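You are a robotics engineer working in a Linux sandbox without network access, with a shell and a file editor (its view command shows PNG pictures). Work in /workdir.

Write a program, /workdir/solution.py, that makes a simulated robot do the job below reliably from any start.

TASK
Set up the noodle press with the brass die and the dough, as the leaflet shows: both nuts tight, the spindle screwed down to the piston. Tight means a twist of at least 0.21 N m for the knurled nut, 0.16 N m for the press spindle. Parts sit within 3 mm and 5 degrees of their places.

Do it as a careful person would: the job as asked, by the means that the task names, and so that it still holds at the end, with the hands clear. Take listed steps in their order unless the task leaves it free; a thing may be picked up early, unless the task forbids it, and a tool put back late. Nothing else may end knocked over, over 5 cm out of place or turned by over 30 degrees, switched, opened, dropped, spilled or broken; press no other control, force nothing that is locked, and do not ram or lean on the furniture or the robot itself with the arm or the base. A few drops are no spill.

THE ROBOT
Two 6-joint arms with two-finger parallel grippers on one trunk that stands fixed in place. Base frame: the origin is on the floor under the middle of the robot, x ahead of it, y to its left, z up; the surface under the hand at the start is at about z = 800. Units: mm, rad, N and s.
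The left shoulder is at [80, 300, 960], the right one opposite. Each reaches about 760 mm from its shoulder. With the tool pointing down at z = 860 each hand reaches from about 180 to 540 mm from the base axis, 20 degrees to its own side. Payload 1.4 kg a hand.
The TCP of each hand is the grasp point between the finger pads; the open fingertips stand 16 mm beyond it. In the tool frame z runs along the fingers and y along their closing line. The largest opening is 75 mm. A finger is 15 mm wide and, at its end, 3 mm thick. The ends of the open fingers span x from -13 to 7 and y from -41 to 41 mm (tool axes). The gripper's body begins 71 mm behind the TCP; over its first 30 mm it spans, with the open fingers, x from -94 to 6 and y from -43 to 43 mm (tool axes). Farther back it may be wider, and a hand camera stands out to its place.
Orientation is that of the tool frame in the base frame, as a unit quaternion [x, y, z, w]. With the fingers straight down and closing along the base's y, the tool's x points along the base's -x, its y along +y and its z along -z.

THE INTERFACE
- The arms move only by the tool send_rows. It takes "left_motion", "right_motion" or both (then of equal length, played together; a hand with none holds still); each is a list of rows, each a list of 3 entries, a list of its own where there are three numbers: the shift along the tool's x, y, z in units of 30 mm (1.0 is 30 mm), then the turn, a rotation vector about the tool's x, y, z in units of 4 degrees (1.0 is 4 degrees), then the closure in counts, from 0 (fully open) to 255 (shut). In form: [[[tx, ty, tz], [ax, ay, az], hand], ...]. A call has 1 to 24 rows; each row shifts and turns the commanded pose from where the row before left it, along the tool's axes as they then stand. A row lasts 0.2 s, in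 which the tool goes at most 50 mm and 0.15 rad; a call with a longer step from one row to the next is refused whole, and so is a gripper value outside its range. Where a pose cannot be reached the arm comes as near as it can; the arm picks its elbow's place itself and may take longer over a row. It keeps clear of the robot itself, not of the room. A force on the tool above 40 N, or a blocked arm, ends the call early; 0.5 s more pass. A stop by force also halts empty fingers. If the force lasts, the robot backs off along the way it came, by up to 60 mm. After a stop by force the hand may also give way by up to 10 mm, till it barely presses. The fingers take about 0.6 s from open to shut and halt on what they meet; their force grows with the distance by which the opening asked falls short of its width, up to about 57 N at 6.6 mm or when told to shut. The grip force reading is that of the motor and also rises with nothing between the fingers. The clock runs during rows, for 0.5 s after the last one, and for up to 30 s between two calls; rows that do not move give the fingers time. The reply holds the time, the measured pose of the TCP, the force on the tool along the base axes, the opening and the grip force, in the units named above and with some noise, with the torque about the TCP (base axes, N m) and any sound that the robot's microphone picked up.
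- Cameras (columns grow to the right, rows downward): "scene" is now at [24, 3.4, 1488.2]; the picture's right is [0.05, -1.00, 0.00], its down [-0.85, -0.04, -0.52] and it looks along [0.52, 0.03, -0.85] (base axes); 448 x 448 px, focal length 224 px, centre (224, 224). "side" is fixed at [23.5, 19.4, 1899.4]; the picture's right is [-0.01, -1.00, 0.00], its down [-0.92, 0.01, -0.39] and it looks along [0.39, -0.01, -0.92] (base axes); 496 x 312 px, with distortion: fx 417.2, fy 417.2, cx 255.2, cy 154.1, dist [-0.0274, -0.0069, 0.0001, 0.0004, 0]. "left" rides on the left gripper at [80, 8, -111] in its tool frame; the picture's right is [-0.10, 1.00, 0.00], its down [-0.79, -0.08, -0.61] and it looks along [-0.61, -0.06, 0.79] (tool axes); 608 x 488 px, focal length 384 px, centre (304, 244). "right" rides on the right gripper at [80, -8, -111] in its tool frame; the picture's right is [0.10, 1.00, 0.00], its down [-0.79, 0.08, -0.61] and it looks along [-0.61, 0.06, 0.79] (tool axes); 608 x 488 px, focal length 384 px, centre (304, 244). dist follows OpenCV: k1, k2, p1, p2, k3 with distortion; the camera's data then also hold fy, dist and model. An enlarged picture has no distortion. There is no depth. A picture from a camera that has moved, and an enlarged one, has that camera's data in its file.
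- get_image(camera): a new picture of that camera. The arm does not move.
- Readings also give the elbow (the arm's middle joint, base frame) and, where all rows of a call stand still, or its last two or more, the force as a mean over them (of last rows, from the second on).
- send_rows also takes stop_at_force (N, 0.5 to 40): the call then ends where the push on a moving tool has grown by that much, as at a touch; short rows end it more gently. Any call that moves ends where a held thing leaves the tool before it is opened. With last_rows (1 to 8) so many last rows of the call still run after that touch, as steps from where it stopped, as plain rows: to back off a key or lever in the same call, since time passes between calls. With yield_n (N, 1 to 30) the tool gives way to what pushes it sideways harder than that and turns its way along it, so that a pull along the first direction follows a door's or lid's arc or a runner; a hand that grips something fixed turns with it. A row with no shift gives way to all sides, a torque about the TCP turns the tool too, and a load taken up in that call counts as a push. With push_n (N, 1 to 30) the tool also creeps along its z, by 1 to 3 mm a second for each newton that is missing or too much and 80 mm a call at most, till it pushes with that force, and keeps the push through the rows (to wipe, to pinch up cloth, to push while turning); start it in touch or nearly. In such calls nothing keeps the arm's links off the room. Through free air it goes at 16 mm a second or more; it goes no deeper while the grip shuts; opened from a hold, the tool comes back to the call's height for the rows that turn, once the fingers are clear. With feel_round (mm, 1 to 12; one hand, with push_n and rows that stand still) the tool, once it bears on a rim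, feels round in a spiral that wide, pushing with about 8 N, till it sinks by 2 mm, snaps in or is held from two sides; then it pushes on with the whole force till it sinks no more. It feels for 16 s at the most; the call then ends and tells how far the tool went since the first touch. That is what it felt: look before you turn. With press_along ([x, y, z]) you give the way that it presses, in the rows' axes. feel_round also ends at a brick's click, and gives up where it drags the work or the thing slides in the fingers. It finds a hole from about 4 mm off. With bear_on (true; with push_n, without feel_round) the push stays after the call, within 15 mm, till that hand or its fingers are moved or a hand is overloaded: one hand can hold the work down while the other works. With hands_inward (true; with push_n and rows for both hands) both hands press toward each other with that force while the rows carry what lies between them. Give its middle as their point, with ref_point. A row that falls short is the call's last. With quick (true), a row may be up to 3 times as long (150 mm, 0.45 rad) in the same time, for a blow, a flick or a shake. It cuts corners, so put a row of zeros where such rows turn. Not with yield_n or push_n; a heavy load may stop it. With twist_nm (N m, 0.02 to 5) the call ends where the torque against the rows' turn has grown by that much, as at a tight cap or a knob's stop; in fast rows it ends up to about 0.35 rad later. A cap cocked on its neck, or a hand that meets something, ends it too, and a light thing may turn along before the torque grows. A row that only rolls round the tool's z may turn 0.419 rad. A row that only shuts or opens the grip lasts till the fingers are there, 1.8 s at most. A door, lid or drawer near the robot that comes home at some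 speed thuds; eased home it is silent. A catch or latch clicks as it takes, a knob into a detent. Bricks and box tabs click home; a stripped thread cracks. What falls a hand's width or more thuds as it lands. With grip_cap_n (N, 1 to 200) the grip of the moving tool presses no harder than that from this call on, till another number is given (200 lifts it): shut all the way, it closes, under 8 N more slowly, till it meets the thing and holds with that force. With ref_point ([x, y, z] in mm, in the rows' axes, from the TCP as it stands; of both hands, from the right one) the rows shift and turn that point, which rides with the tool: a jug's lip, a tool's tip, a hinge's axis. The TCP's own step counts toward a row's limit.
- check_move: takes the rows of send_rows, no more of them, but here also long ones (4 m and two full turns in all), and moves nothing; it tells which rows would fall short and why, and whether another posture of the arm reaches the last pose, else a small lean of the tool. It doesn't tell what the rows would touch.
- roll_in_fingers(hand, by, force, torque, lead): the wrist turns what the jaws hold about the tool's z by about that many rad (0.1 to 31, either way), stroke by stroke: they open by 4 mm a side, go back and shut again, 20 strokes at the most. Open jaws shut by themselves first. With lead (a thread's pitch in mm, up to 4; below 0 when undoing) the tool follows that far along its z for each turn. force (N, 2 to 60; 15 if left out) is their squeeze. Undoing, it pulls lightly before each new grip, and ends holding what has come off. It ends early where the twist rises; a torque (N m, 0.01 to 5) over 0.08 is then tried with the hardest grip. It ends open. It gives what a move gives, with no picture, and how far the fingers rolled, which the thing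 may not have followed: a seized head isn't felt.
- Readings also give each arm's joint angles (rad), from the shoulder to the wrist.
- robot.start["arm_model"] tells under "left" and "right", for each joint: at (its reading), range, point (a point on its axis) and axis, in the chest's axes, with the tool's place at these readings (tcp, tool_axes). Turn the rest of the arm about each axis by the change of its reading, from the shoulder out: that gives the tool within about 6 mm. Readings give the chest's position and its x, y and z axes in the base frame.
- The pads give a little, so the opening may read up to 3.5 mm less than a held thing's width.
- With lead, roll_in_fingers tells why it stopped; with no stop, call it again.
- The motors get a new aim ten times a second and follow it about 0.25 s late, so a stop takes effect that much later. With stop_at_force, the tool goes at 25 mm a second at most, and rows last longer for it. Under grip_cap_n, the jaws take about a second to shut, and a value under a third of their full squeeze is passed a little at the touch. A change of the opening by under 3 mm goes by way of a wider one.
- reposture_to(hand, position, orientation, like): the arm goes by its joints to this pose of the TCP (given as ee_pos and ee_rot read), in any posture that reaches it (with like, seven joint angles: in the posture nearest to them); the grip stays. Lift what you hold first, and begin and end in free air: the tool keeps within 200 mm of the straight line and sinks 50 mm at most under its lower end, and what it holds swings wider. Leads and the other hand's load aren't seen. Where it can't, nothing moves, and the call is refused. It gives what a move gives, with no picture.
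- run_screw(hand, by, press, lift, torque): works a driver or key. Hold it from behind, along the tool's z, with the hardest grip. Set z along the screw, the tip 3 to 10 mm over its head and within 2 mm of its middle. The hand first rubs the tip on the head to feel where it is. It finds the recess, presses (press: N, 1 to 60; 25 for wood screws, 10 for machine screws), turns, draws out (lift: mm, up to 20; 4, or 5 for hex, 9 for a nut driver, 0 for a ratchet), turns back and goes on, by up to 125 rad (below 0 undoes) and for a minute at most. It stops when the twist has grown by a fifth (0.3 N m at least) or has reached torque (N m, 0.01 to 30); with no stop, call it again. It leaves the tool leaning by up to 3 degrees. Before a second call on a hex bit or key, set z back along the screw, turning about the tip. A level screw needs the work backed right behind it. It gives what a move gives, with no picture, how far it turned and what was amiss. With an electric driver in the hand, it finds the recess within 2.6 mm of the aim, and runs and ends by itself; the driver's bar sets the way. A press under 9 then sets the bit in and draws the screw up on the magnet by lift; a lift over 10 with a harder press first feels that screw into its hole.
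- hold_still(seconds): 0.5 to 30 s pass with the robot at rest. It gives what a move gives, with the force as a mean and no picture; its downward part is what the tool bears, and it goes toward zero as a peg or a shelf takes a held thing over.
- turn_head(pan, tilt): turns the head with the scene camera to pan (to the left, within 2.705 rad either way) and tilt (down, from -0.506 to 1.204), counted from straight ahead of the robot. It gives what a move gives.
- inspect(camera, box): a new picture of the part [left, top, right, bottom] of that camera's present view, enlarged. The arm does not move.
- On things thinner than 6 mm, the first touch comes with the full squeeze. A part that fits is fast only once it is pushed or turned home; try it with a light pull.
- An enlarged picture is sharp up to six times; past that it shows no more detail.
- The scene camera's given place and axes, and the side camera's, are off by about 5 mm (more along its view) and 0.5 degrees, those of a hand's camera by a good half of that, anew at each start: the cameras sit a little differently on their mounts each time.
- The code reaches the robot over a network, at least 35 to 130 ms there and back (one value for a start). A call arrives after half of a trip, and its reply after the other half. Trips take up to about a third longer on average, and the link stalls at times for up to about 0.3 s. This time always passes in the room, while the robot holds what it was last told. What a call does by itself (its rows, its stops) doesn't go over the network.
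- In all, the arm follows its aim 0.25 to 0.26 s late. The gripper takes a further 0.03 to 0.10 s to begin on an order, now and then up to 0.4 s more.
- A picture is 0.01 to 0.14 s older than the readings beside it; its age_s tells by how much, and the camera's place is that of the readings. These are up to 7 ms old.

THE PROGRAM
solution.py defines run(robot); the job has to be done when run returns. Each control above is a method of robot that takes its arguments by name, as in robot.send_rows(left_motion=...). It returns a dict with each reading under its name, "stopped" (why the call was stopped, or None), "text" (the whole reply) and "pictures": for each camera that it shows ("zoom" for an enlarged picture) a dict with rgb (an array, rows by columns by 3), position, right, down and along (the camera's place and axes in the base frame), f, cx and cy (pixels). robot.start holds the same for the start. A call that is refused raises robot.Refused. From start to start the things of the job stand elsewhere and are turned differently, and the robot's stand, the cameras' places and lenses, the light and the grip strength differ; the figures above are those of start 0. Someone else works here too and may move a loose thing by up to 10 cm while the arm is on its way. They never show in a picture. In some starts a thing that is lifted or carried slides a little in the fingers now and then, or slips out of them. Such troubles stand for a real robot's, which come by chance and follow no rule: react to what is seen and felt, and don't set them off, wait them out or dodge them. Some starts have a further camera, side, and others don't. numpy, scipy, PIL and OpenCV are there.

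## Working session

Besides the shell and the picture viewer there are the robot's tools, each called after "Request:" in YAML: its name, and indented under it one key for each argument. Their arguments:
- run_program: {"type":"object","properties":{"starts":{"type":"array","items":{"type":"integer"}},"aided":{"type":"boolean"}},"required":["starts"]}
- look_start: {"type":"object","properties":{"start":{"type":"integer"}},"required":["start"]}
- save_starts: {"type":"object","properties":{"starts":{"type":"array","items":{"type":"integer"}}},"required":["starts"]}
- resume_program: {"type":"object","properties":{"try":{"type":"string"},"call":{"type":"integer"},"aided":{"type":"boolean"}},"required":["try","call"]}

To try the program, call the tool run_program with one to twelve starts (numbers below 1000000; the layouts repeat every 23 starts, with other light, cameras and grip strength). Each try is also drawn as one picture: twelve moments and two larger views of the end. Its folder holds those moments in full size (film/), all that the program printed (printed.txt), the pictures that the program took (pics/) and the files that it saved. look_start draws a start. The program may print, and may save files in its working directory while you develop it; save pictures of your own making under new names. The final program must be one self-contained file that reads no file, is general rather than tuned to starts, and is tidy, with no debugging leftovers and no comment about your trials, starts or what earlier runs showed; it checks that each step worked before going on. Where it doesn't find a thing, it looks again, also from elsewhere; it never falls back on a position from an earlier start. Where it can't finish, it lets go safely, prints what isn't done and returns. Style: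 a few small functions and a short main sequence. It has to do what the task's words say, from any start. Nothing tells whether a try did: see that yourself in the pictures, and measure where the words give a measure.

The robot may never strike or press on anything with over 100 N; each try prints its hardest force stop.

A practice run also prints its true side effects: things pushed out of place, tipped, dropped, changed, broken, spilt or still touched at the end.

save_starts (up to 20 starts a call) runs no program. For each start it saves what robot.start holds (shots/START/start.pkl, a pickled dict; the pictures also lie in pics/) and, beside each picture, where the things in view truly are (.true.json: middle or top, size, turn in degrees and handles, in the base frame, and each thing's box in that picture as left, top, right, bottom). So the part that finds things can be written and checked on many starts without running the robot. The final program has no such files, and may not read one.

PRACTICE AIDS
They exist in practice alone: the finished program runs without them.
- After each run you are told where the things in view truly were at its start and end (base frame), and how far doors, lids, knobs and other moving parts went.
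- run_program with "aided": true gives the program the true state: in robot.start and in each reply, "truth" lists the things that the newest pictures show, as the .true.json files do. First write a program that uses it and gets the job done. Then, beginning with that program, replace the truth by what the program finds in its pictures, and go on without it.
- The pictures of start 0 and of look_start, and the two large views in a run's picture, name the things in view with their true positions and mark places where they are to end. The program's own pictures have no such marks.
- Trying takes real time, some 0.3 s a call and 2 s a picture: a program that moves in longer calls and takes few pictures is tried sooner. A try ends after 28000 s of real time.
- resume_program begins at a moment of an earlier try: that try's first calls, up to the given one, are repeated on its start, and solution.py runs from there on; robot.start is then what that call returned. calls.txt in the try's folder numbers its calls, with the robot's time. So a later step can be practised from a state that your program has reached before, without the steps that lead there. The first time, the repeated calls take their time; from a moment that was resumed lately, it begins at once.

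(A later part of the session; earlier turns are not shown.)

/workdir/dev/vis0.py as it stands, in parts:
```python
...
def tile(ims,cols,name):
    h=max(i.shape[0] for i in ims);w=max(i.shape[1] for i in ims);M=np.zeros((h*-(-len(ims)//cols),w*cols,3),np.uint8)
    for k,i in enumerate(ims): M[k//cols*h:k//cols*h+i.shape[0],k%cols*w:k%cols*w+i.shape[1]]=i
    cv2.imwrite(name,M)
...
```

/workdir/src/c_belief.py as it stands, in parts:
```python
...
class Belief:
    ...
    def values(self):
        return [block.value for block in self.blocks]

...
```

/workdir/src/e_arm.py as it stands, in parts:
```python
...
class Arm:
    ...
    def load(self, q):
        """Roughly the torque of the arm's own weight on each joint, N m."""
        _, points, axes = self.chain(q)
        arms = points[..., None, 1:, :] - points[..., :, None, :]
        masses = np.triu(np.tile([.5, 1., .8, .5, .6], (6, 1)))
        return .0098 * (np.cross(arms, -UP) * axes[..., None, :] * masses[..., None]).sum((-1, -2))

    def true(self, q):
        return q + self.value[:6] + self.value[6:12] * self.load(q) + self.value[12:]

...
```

View /workdir/start0/pics/000_scene.png

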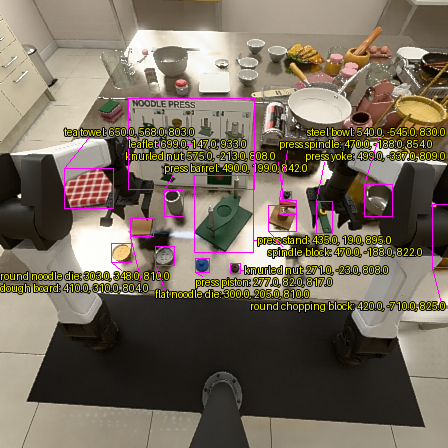

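```bash
cd /workdir; ls runs/007_start0/pics/*.png | tr '\n' ' '; cat runs/007_start0/calls.txt | head -30; cat runs/007_start0/pics/008_left.json; cat shots/0/pics/000_scene.true.json | head -60; cat dev/vis0.py
```

```text
runs/007_start0/pics/000_left.png runs/007_start0/pics/000_right.png runs/007_start0/pics/000_scene.png runs/007_start0/pics/000_side.png runs/007_start0/pics/008_left.png runs/007_start0/pics/014_left.png runs/007_start0/pics/020_left.png runs/007_start0/pics/026_left.png runs/007_start0/pics/032_left.png runs/007_start0/pics/038_left.png runs/007_start0/pics/044_left.png runs/007_start0/pics/049_left.png runs/007_start0/pics/058_right.png runs/007_start0/pics/064_right.png runs/007_start0/pics/070_right.png runs/007_start0/pics/076_right.png runs/007_start0/pics/082_right.png runs/007_start0/pics/088_right.png runs/007_start0/pics/094_right.png 1 1.7 s send_rows
2 3.4 s send_rows
3 4.1 s send_rows
4 5.8 s send_rows
5 6.7 s send_rows
6 7.8 s hold_still
7 7.8 s get_image
8 8.8 s send_rows
9 10.6 s send_rows
10 11.3 s send_rows
11 12.4 s hold_still
12 12.4 s get_image
13 13.6 s send_rows
14 15.7 s send_rows
15 16.7 s send_rows
16 17.7 s hold_still
17 17.8 s get_image
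18 18.7 s send_rows
19 20.7 s send_rows
20 21.9 s send_rows
21 23.0 s hold_still
22 23.0 s get_image
23 24.2 s send_rows
24 26.5 s send_rows
25 27.2 s send_rows
26 28.3 s hold_still
27 28.3 s get_image
28 29.1 s send_rows
29 31.2 s send_rows
30 32.2 s send_rows
{"position": [218.9, 339.0, 1032.0], "right": [-0.0806, 0.9967, 0.0054], "down": [0.7833, 0.06, 0.6187], "along": [0.6164, 0.0541, -0.7856], "f": 383.7, "cx": 304.0, "cy": 244.0, "age_s": 0.028}{"time_s": 0.0, "things": [{"name": "press stand", "centre": [435.0, 19.0, 895.0], "size": [180.0, 130.0, 190.0], "yaw": 149.0, "tilt": 0, "foot_top_z": [800.0, 990.0], "box": [194, 175, 253, 252]}, {"name": "round noodle die", "centre": [303.0, 348.0, 810.0], "size": [60.0, 60.0, 21.0], "yaw": 173.0, "tilt": 0, "foot_top_z": [800.0, 821.0], "box": [111, 243, 131, 262]}, {"name": "press barrel", "centre": [490.0, 199.0, 842.0], "size": [52.0, 52.0, 85.0], "yaw": 77.0, "tilt": 0, "foot_top_z": [800.0, 885.0], "box": [164, 190, 183, 216]}, {"name": "press piston", "centre": [277.0, 82.0, 817.0], "size": [44.0, 44.0, 34.0], "yaw": 92.0, "tilt": 0, "foot_top_z": [800.0, 834.0], "box": [195, 258, 209, 272]}, {"name": "press yoke", "centre": [499.0, -337.0, 809.0], "size": [162.0, 28.0, 18.0], "yaw": 4.0, "tilt": 0, "foot_top_z": [800.0, 818.0], "box": [316, 201, 332, 233]}, {"name": "knurled nut", "centre": [575.0, -213.0, 808.0], "size": [30.0, 29.0, 17.0], "yaw": 35.0, "tilt": 0, "foot_top_z": [800.0, 817.0], "box": [282, 191, 291, 199]}, {"name": "knurled nut", "centre": [271.0, -23.0, 808.0], "size": [30.0, 29.0, 17.0], "yaw": -75.0, "tilt": 0, "foot_top_z": [800.0, 817.0], "box": [230, 263, 240, 273]}, {"name": "press spindle", "centre": [470.0, -188.0, 854.0], "size": [56.0, 16.0, 84.0], "yaw": -99.0, "tilt": 0, "foot_top_z":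 [812.0, 896.0], "box": [279, 200, 296, 214]}, {"name": "dough board", "centre": [410.0, 310.0, 804.0], "size": [70.0, 70.0, 8.0], "yaw": -86.0, "tilt": 0, "foot_top_z": [800.0, 808.0], "box": [130, 218, 153, 236]}, {"name": "spindle block", "centre": [470.0, -188.0, 822.0], "size": [80.0, 80.0, 45.0], "yaw": -114.0, "tilt": 0, "foot_top_z": [800.0, 845.0], "box": [268, 205, 296, 231]}, {"name": "flat noodle die", "centre": [300.0, 205.0, 810.0], "size": [60.0, 60.0, 21.0], "yaw": -90.0, "tilt": 0, "foot_top_z": [800.0, 821.0], "box": [155, 246, 174, 265]}, {"name": "steel bowl", "centre": [540.0, -545.0, 830.0], "size": [122.0, 119.0, 61.0], "yaw": 90.0, "tilt": 0, "foot_top_z": [800.0, 861.0], "box": [364, 184, 392, 216]}, {"name": "leaflet", "centre": [699.0, 147.0, 933.0], "size": [420.0, 193.0, 265.0], "yaw": -90.0, "tilt": 0, "foot_top_z": [800.0, 1065.0], "box": [128, 98, 254, 189]}, {"name": "tea towel", "centre": [650.0, 568.0, 803.0], "corners": [[467.0, 655.0, 801.0], [508.0, 431.0, 802.0], [834.0, 485.0, 801.0], [789.0, 712.0, 801.0]], "top_z": 816.0, "box": [64, 168, 113, 208]}, {"name": "round chopping block", "centre": [420.0, -710.0, 825.0], "size": [220.0, 220.0, 50.0], "yaw": 90.0, "tilt": 0, "foot_top_z": [800.0, 850.0], "box": [432, 204, 448, 267]}]}import numpy as np, cv2, pickle
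from scipy.spatial.transform import Rotation as Rot
np.set_printoptions(precision=2,suppress=True,linewidth=150)
def rot(v): return cv2.Rodrigues(np.asarray(v,float))[0]
def rotvec(R): return Rot.from_matrix(R).as_rotvec()
def frame(p=(0,0,0),R=np.eye(3)):
    T=np.eye(4);T[:3,:3]=R;T[:3,3]=p;return T
def inv(T): return frame(-T[:3,:3].T@T[:3,3],T[:3,:3].T)
def apply(T,P): return np.asarray(P,float)@T[:3,:3].T+T[:3,3]
def flat(x,y,yaw=0.,z=800.): return frame((x,y,z),rot((0,0,yaw)))
class View:
    def __init__(s,p):
        s.rgb=np.asarray(p['rgb']);s.f,s.c=p['f'],np.array([p['cx'],p['cy']])-.5
        s.T=frame(p['position'],Rot.from_matrix(np.c_[p['right'],p['down'],p['along']]).as_matrix())
        s.img=cv2.GaussianBlur(np.sqrt(s.rgb.astype(np.float32)+12)*16,(0,0),.7)
    def project(s,P,T=None):
        Q=apply(inv(s.T if T is None else T),P);return s.c+s.f*Q[...,:2]/np.maximum(Q[...,2:],1)
    def sample(s,uv,img=None):
        uv=uv.astype(np.float32);sh=uv.shape[:-1];uv=uv.reshape(sh[0],-1,2)
        return cv2.remap(s.img if img is None else img,uv[...,0],uv[...,1],cv2.INTER_LINEAR,borderMode=cv2.BORDER_REPLICATE).reshape(*sh,-1)
class Tube:
    def __init__(s,r,z0,z1,bore=0,at=(0,0)): s.r,s.z0,s.z1,s.bore,s.at=r,z0,z1,bore,np.array(at,float)
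    def inside(s,P):
        d=(P[...,0]-s.at[0])**2+(P[...,1]-s.at[1])**2
        return (d<s.r**2)&(d>=s.bore**2)&(P[...,2]>s.z0)&(P[...,2]<s.z1)
    def edges(s,eye):
        out=[ring(s.at,r,z) for r in (s.r,s.bore) if r for z in (s.z0,s.z1)]
        d=eye[:2]-s.at;a=np.arctan2(d[1],d[0]);b=np.arccos(min(1,s.r/np.linalg.norm(d)))
        for t in (a+b,a-b):
            p=s.at+s.r*np.array([np.cos(t),np.sin(t)]);out.append(line([*p,s.z0],[*p,s.z1]))
        return out
class Plate:
    def __init__(s,quarter,z0,z1,holes=()):
        q=np.array(quarter,float);s.poly=np.r_[q,q[::-1]*[-1,1],-q,q[::-1]*[1,-1]];s.z0,s.z1,s.holes=z0,z1,holes
        e=np.roll(s.poly,-1,0)-s.poly;s.n=np.c_[e[:,1],-e[:,0]];s.d=(s.n*s.poly).sum(1)
    def inside(s,P):
        m=(P[...,2]>s.z0)&(P[...,2]<s.z1)&(P[...,:2]@s.n.T<s.d).all(-1)
        for x,r in s.holes: m&=(P[...,0]-x)**2+P[...,1]**2>r*r
        return m
    def edges(s,eye):
        out=[ring((x,0),r,z) for x,r in s.holes for z in (s.z0,s.z1)]
        for a,b in zip(s.poly,np.roll(s.poly,-1,0)):
            out+=[line([*a,z],[*b,z]) for z in (s.z0,s.z1)]+[line([*a,s.z0],[*a,s.z1])]
        return out
def ring(at,r,z):
    t=np.linspace(0,2*np.pi,60 if r>10 else 24,endpoint=False)
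    return np.c_[at[0]+r*np.cos(t),at[1]+r*np.sin(t),z+0*t,-np.sin(t),np.cos(t),0*t]
def line(a,b,n=None):
    a,b=np.array(a,float),np.array(b,float);L=np.linalg.norm(b-a);n=int(3 if L<22 else 10 if L<45 else 24)
    t=(np.arange(n)[:,None]+1)/(n+1);return np.c_[a+t*(b-a),np.tile((b-a)/L,(n,1))]
STEPS=np.r_[np.arange(1.,12,1.2),np.arange(12,60,2.5),np.arange(60,200,5)]
def edge_points(solids,T,eye):
    e=apply(inv(T),eye);L=[x for s in solids for x in s.edges(e)];E=np.vstack(L)
    ids=np.concatenate([np.full(len(x),i) for i,x in enumerate(L)])
    return apply(T,E[:,:3]),E[:,3:]@T[:3,:3].T,ids
def visible(P,eye,things):
    d=eye-P;d/=np.linalg.norm(d,axis=1)[:,None];Q=P[:,None]+STEPS[:,None]*d[:,None];ok=np.ones(len(P),bool)
    for solids,T in things:
        q=apply(inv(T),Q)
        for s in solids: ok&=~s.inside(q).any(1)
    return ok
def normals(v,P,D,T=None):
    uv=v.project(P,T);t=v.project(P+.3*D,T)-uv;t/=np.linalg.norm(t,axis=1)[:,None]+1e-9
    return uv,np.c_[-t[:,1],t[:,0]]
def search(v,uv,n,reach):
    s=np.arange(-reach-1,reach+1.01,.5);t=np.c_[n[:,1],-n[:,0]]
    prof=sum(v.sample(uv[:,None]+s[:,None]*n[:,None]+k*t[:,None]) for k in (-1.2,0,1.2))/3
    g=np.linalg.norm(prof[:,2:]-prof[:,:-2],axis=2);s=s[1:-1]
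    pk=(g[:,1:-1]>g[:,:-2])&(g[:,1:-1]>=g[:,2:])
    sc=np.where(pk,np.minimum(g[:,1:-1],25)*np.exp(-.5*(s[1:-1]/(.5*reach))**2),0);i=sc.argmax(1)+1;k=np.arange(len(g))
    a,b,c=g[k,i-1],g[k,i],g[k,i+1]
    return s[i]+.25*(a-c)/np.minimum(a-2*b+c,-1e-6),np.where(sc.max(1)>0,b,0)
def draw(v,pts,name=None,k=2,flip=False,crop=None):
    im=cv2.resize(v.rgb[...,::-1],None,fx=k,fy=k,interpolation=cv2.INTER_CUBIC)
    for uv,col in pts:
        for u in uv:
            if abs(u).max()<3000: cv2.circle(im,tuple(int(x) for x in ((u+.5)*k-.5)*8),8,col,-1,cv2.LINE_AA,3)
    if crop: im=im[crop[1]*k:crop[3]*k,crop[0]*k:crop[2]*k]
    if flip: im=im[::-1,::-1]
    if name: cv2.imwrite(name,im)
    return im
def tile(ims,cols,name):
    h=max(i.shape[0] for i in ims);w=max(i.shape[1] for i in ims);M=np.zeros((h*-(-len(ims)//cols),w*cols,3),np.uint8)
    for k,i in enumerate(ims): M[k//cols*h:k//cols*h+i.shape[0],k%cols*w:k%cols*w+i.shape[1]]=i
    cv2.imwrite(name,M)
G=dict(bh=14,px=68,pr=8,sh=176,sr=4,top=190,s0=62,s1=70,hr=23,ex=82,ey=14,mx=16,my=38)
def stand(g):
    return [Plate([(90,65)],0,g['bh']),Plate([(g['ex'],g['ey']),(g['mx'],g['my'])],g['s0'],g['s1'],[(0,g['hr'])])]+[t for x in (-1,1) for t in (Tube(g['pr'],g['bh'],g['sh'],at=(x*g['px'],0)),Tube(g['sr'],g['sh'],g['top'],at=(x*g['px'],0)))]
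def nudge(T,x): return frame(T[:3,3]+x[:3],rot(x[3:6]*.01)@T[:3,:3])
def coarse(v,P,D,T,span=40):
    gx=cv2.Sobel(v.img,cv2.CV_32F,1,0)/8;gy=cv2.Sobel(v.img,cv2.CV_32F,0,1)/8
    maps=[cv2.GaussianBlur(np.minimum(np.linalg.norm(gx*np.cos(a)+gy*np.sin(a),axis=2),6),(0,0),1.5) for a in np.arange(8)*np.pi/8]
    maps=np.pad(np.array(maps)-np.roll(maps,4,0),((0,0),(2*span,)*2,(2*span,)*2));best=(-1e9,)
    for roll in np.radians(np.arange(-5,5.1,1)):
        T1=T@frame(R=rot((0,0,roll)));uv,n=normals(v,P,D,T1);o=np.round(np.arctan2(n[:,1],n[:,0])/np.pi*8).astype(int)%8
        acc=np.zeros((2*span+1,)*2)
        for (x,y),k in zip(np.round(uv).astype(int),o):
            if -span<=x<v.rgb.shape[1]+span and -span<=y<v.rgb.shape[0]+span: acc+=maps[k,y+span:y+3*span+1,x+span:x+3*span+1]
        j,i=np.unravel_index(acc.argmax(),acc.shape)
        if acc.max()>best[0]: best=(acc.max(),T1@frame(R=rot(np.array([j-span,span-i,0])/v.f/1.1)))
    return best[1]
def calibrate(views,build,g,free,sched,fixcam=False,occl=lambda v,g:[],prior=(8,4)):
    "views: (View, T of thing); refines v.T and g[free]"
    g=dict(g)
    for reach,move in sched:
        H=np.eye(len(free))*1e-2;b=np.zeros(len(free));keep=[];rs=[]
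        for v,S in views:
            if not hasattr(v,'T0'): v.T0=v.T.copy()
            eye=v.T[:3,3];P,D,ids=edge_points(build(g),S,eye);ok=visible(P,eye,[(build(g),S)]+occl(v,g))
            uv,n=normals(v,P,D);ok&=(uv>4).all(1)&(uv<np.array(v.rgb.shape[1::-1])-5).all(1)
            if getattr(v,'mask',None) is not None: ok&=v.sample(uv,v.mask)[:,0]<.5
            uv,n=uv[ok],n[ok];r,st=search(v,uv,n,reach)
            w=np.clip((st-2)/8,0,1)/(1+(r/(.15*reach+.2))**2)**2
            Jc=np.stack([((v.project(P[ok],nudge(v.T,e*.01))-uv)*n).sum(1)/.01 for e in np.eye(6)],1)
            Jg=[]
            for k in free:
                P2=edge_points(build({**g,k:g[k]+.001}),S,eye)[0]
                Jg.append(((v.project(P2[ok])-uv)*n).sum(1)/.001 if move and len(P2)==len(P) else 0*r)
            Jg=np.array(Jg).T.reshape(len(r),-1);pw=np.r_[[prior[0]**-2.]*3,[prior[1]**-2.]*3]
            A=Jc.T@(w[:,None]*Jc)+np.diag(pw);Bm=Jc.T@(w[:,None]*Jg);c=Jc.T@(w*r)-pw*np.r_[v.T[:3,3]-v.T0[:3,3],100*rotvec(v.T[:3,:3]@v.T0[:3,:3].T)]
            Ai=np.linalg.inv(A);H+=Jg.T@(w[:,None]*Jg)-Bm.T@Ai@Bm;b+=Jg.T@(w*r)-Bm.T@Ai@c;keep.append((Ai,Bm,c))
            v.dbg=(uv,n,r,w,ids[ok]);v.cov=Ai;rs.append(w.mean())
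        dg=np.linalg.solve(H,b) if len(free) else b
        for (v,S),(Ai,Bm,c) in zip(views,keep): v.T=nudge(v.T,Ai@(c-Bm@dg))
        for k,d in zip(free,dg): g[k]+=d
    print({k:round(float(g[k]),2) for k in free},'w',np.array(rs))
    return g
def dbg(v,**k):
    uv,n,r,w,_=v.dbg;return draw(v,[(uv[w<.3],(0,0,255)),(uv[w>=.3],(0,255,255))],**k)
```

```bash
cd /workdir; python3 - <<'E'
import cv2,glob,numpy as np
fs=sorted(glob.glob('runs/007_start0/pics/0*_*.png'))
fs=[f for f in fs if '000_' not in f]
ims=[]
for f in fs:
    im=cv2.imread(f)[30:230,204:404][::-1,::-1]
    im=cv2.resize(im,None,fx=1.6,fy=1.6,interpolation=cv2.INTER_CUBIC)
    cv2.putText(im,f[-13:-4],(3,12),0,.45,(255,0,255),1)
    ims.append(im)
import sys;sys.path.insert(0,'dev')
from vis0 import tile
tile(ims,5,'v/a.png')
E
```

```text
(no output)
```

View /workdir/v/a.png

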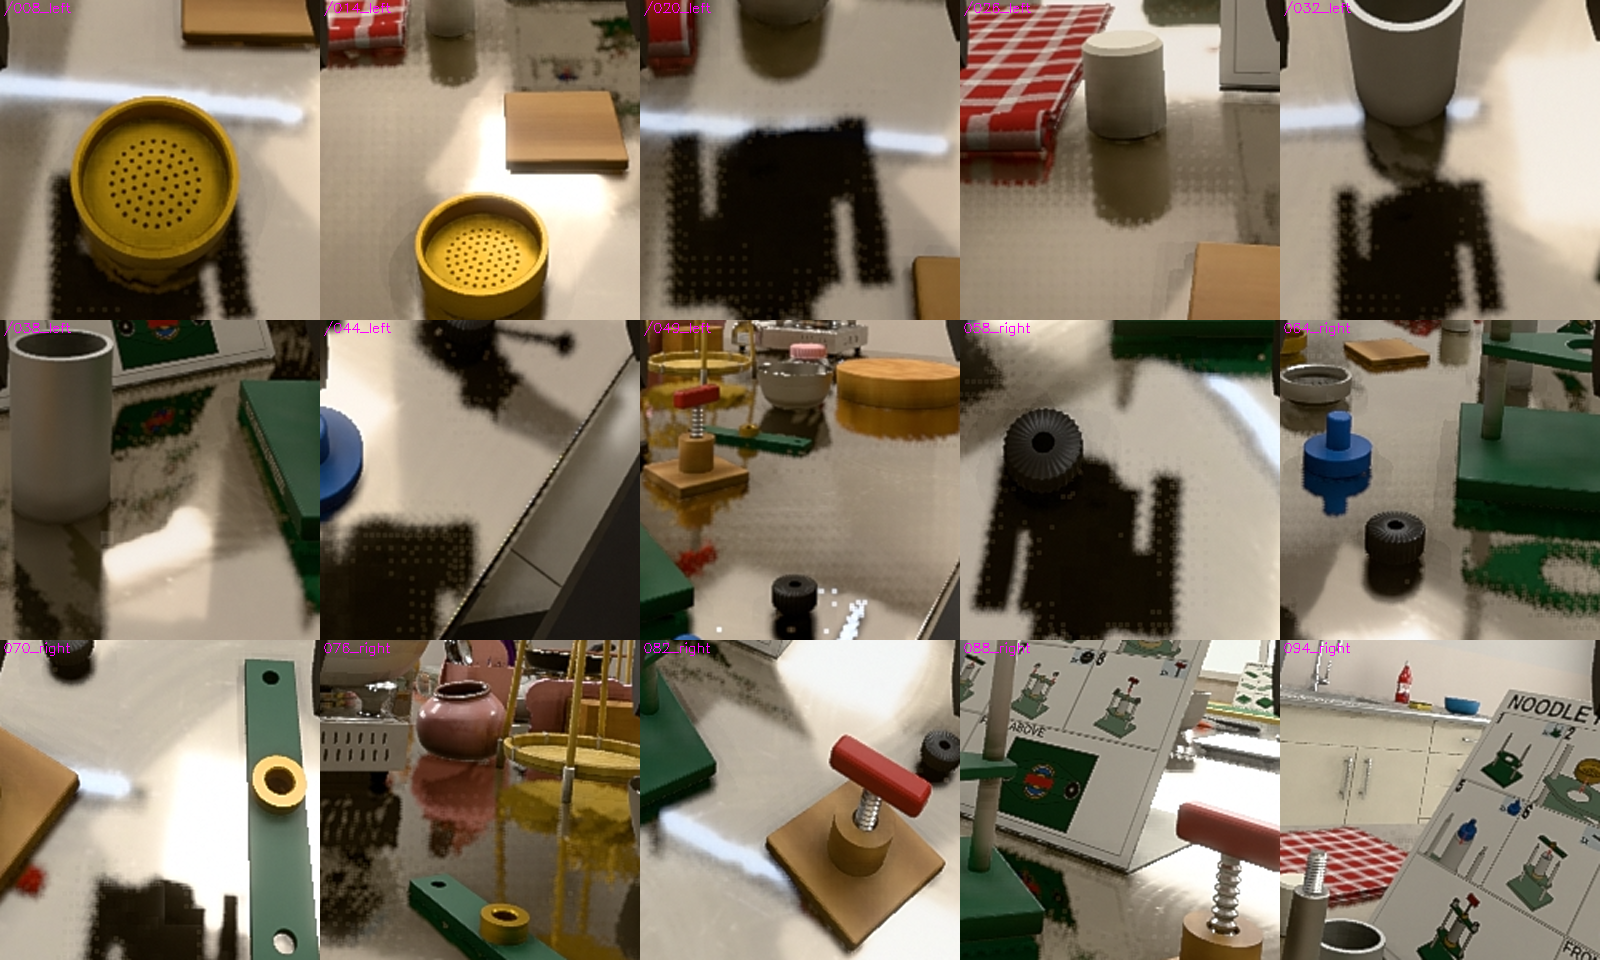

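```bash
cd /workdir; for f in 007_scene 008_zoom 011_zoom; do cat runs/005_start0/pics/$f.json; echo; done; python3 - <<'E'
import json,numpy as np,glob
for s in range(20):
    th={}
    for f in glob.glob(f'shots/{s}/pics/*.true.json'):
        for t in json.load(open(f))['things']: th[(t['name'],tuple(t['centre']))]=t
    g=lambda n:[ (int(t['centre'][0]),int(t['centre'][1]))+((int(t['yaw']),) if n in('press stand','leaflet','press yoke','press spindle') else ()) for t in th.values() if t['name']==n]
    print(s,*[n[-5:]+str(g(n)).replace(' ','').replace('[','').replace(']','') for n in('press stand','leaflet','round noodle die','press barrel','rice dough roll','press piston','press yoke','knurled nut','press spindle')])
print({t['name'] for t in th.values()})
E
```

```text
{"position": [25.5, 0.0, 1489.7], "right": [0.0006, -1.0, 0.0], "down": [-0.8421, -0.0005, -0.5393], "along": [0.5393, 0.0003, -0.8421], "f": 223.8, "cx": 224.0, "cy": 224.0, "age_s": 0.032}
{"position": [25.5, 0.0, 1489.7], "right": [0.0006, -1.0, 0.0], "down": [-0.8421, -0.0005, -0.5393], "along": [0.5393, 0.0003, -0.8421], "f": 716.3, "cx": -16.0, "cy": 198.4, "age_s": 0.026}
{"position": [25.5, 0.0, 1489.7], "right": [0.0006, -1.0, 0.0], "down": [-0.8421, -0.0005, -0.5393], "along": [0.5393, 0.0003, -0.8421], "f": 1238.0, "cx": 260.0, "cy": 268.2, "age_s": 0.029}
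0 stand(435,19,149) aflet(699,147,-90) e die(303,348) arrel(490,199)  roll iston(277,82)  yoke(499,-337,4) d nut(575,-213),(271,-23) indle(470,-188,-99)
1 stand(441,107,178) aflet(662,205,-87) e die(268,357) arrel(277,126)  roll(216,202) iston(501,-14)  yoke(306,-69,-99) d nut(467,-279),(331,-203) indle(467,-129,-74)
2 stand(447,-24,-110) aflet(696,112,-85) e die(316,290) arrel(300,125)  roll(511,278) iston(509,196)  yoke(265,-19,-85) d nut(291,-157),(436,-303) indle(470,-205,-87)
3 stand(412,-61,-85) aflet(716,103,-82) e die(285,38) arrel(544,72)  roll(255,353) iston(459,123)  yoke(331,-407,-99) d nut(235,-103),(548,-59) indle(480,-289,-57)
4 stand(437,-30,-105) aflet(761,136,-83) e die(353,343) arrel(584,105)  roll(461,224) iston(520,356)  yoke(346,-308,81) d nut(390,-186),(288,83) indle(630,-157,-84)
5 stand(506,7,176) aflet(726,195,-92) e die(317,431) arrel(494,245)  roll(539,343) iston(277,163)  yoke(342,-250,-38) d nut(398,-105),(335,-97) indle(541,-156,-80)
6 stand(441,-59,-78) aflet(699,43,-96) e die(526,123) arrel(422,98)  roll(267,-40) iston(493,213)  yoke(328,-378,118) d nut(368,-198),(533,-206) indle(566,-290,-82)
7 stand(527,-120,20) aflet e die(440,293) arrel(426,208)  roll(639,80) iston(505,60)  yoke(501,-339,97) d nut(369,-109),(377,-412) indle(649,-366,-103)
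8 stand(433,-30,0) aflet e die(257,334) arrel(495,105)  roll(386,333) iston(419,132)  yoke(304,-229,77) d nut(487,-449),(604,-374) indle(479,-291,-40)
9 stand(442,-144,176) aflet e die(596,187) arrel(472,68)  roll(274,106) iston(395,-17)  yoke(352,-414,-159) d nut(611,-308),(286,-280) indle(498,-316,-91)
10 stand(556,-4,-81) aflet(809,134,-103) e die(350,364) arrel(477,145)  roll(576,213) iston(406,134)  yoke(426,-250,-71) d nut(342,-8),(407,67) indle(612,-190,-72)
11 stand(464,-74,114) aflet(683,2,-93) e die(225,18) arrel(506,157)  roll(285,299) iston(328,-50)  yoke(310,-342,39) d nut(369,91),(311,-171) indle(556,-274,-66)
12 stand(504,50,64) aflet(742,158,-86) e die(321,1) arrel(545,223)  roll(314,113) iston(372,355)  yoke(361,-162,149) d nut(443,-336),(286,-277) indle(597,-203,-83)
13 stand(401,-53,92) aflet(712,26,-91) e die(555,236) arrel(468,-220)  roll(293,203) iston(520,-104)  yoke(382,-279,-87) d nut(297,-252),(460,-297) indle(572,-304,-64)
14 stand(531,100,-91) aflet(795,137,-70) e die(366,374) arrel(398,88)  roll(586,315) iston(394,-1)  yoke(414,-200,104) d nut(332,-77),(347,-289) indle(558,-169,-63)
15 stand(450,-94,10) aflet(726,-37,-90) e die(301,189) arrel(405,-272)  roll(576,50) iston(546,145)  yoke(357,-434,-94) d nut(497,-249),(287,-43) indle(456,-376,-55)
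16 stand(448,50,178) aflet(658,173,-88) e die(436,206) arrel(498,390)  roll(403,419) iston(415,-90)  yoke(303,-217,74) d nut(291,29),(314,-46) indle(527,-171,-69)
17 stand(471,-12,-105) aflet(739,28,-90) e die(341,248) arrel(577,138)  roll(545,225) iston(429,164)  yoke(395,-341,123) d nut(316,-33),(411,-197) indle(491,-177,-81)
18 stand(467,61,61) aflet(717,111,-82) e die(260,8) arrel(512,236)  roll(225,131) iston(311,-81)  yoke(266,-220,-59) d nut(413,-150),(354,-405) indle(607,-200,-100)
19 stand(370,-28,-91) aflet(724,67,-95) e die(250,284) arrel(503,192)  roll(547,38) iston(409,159)  yoke(254,5,-85) d nut(378,-304),(515,-108) indle(371,-200,-76)
{'press yoke', 'rice dough roll', 'spindle block', 'knurled nut', 'round noodle die', 'tea towel', 'press piston', 'press spindle', 'dough board', 'press barrel', 'press stand', 'flat noodle die', 'steel bowl', 'leaflet'}
```

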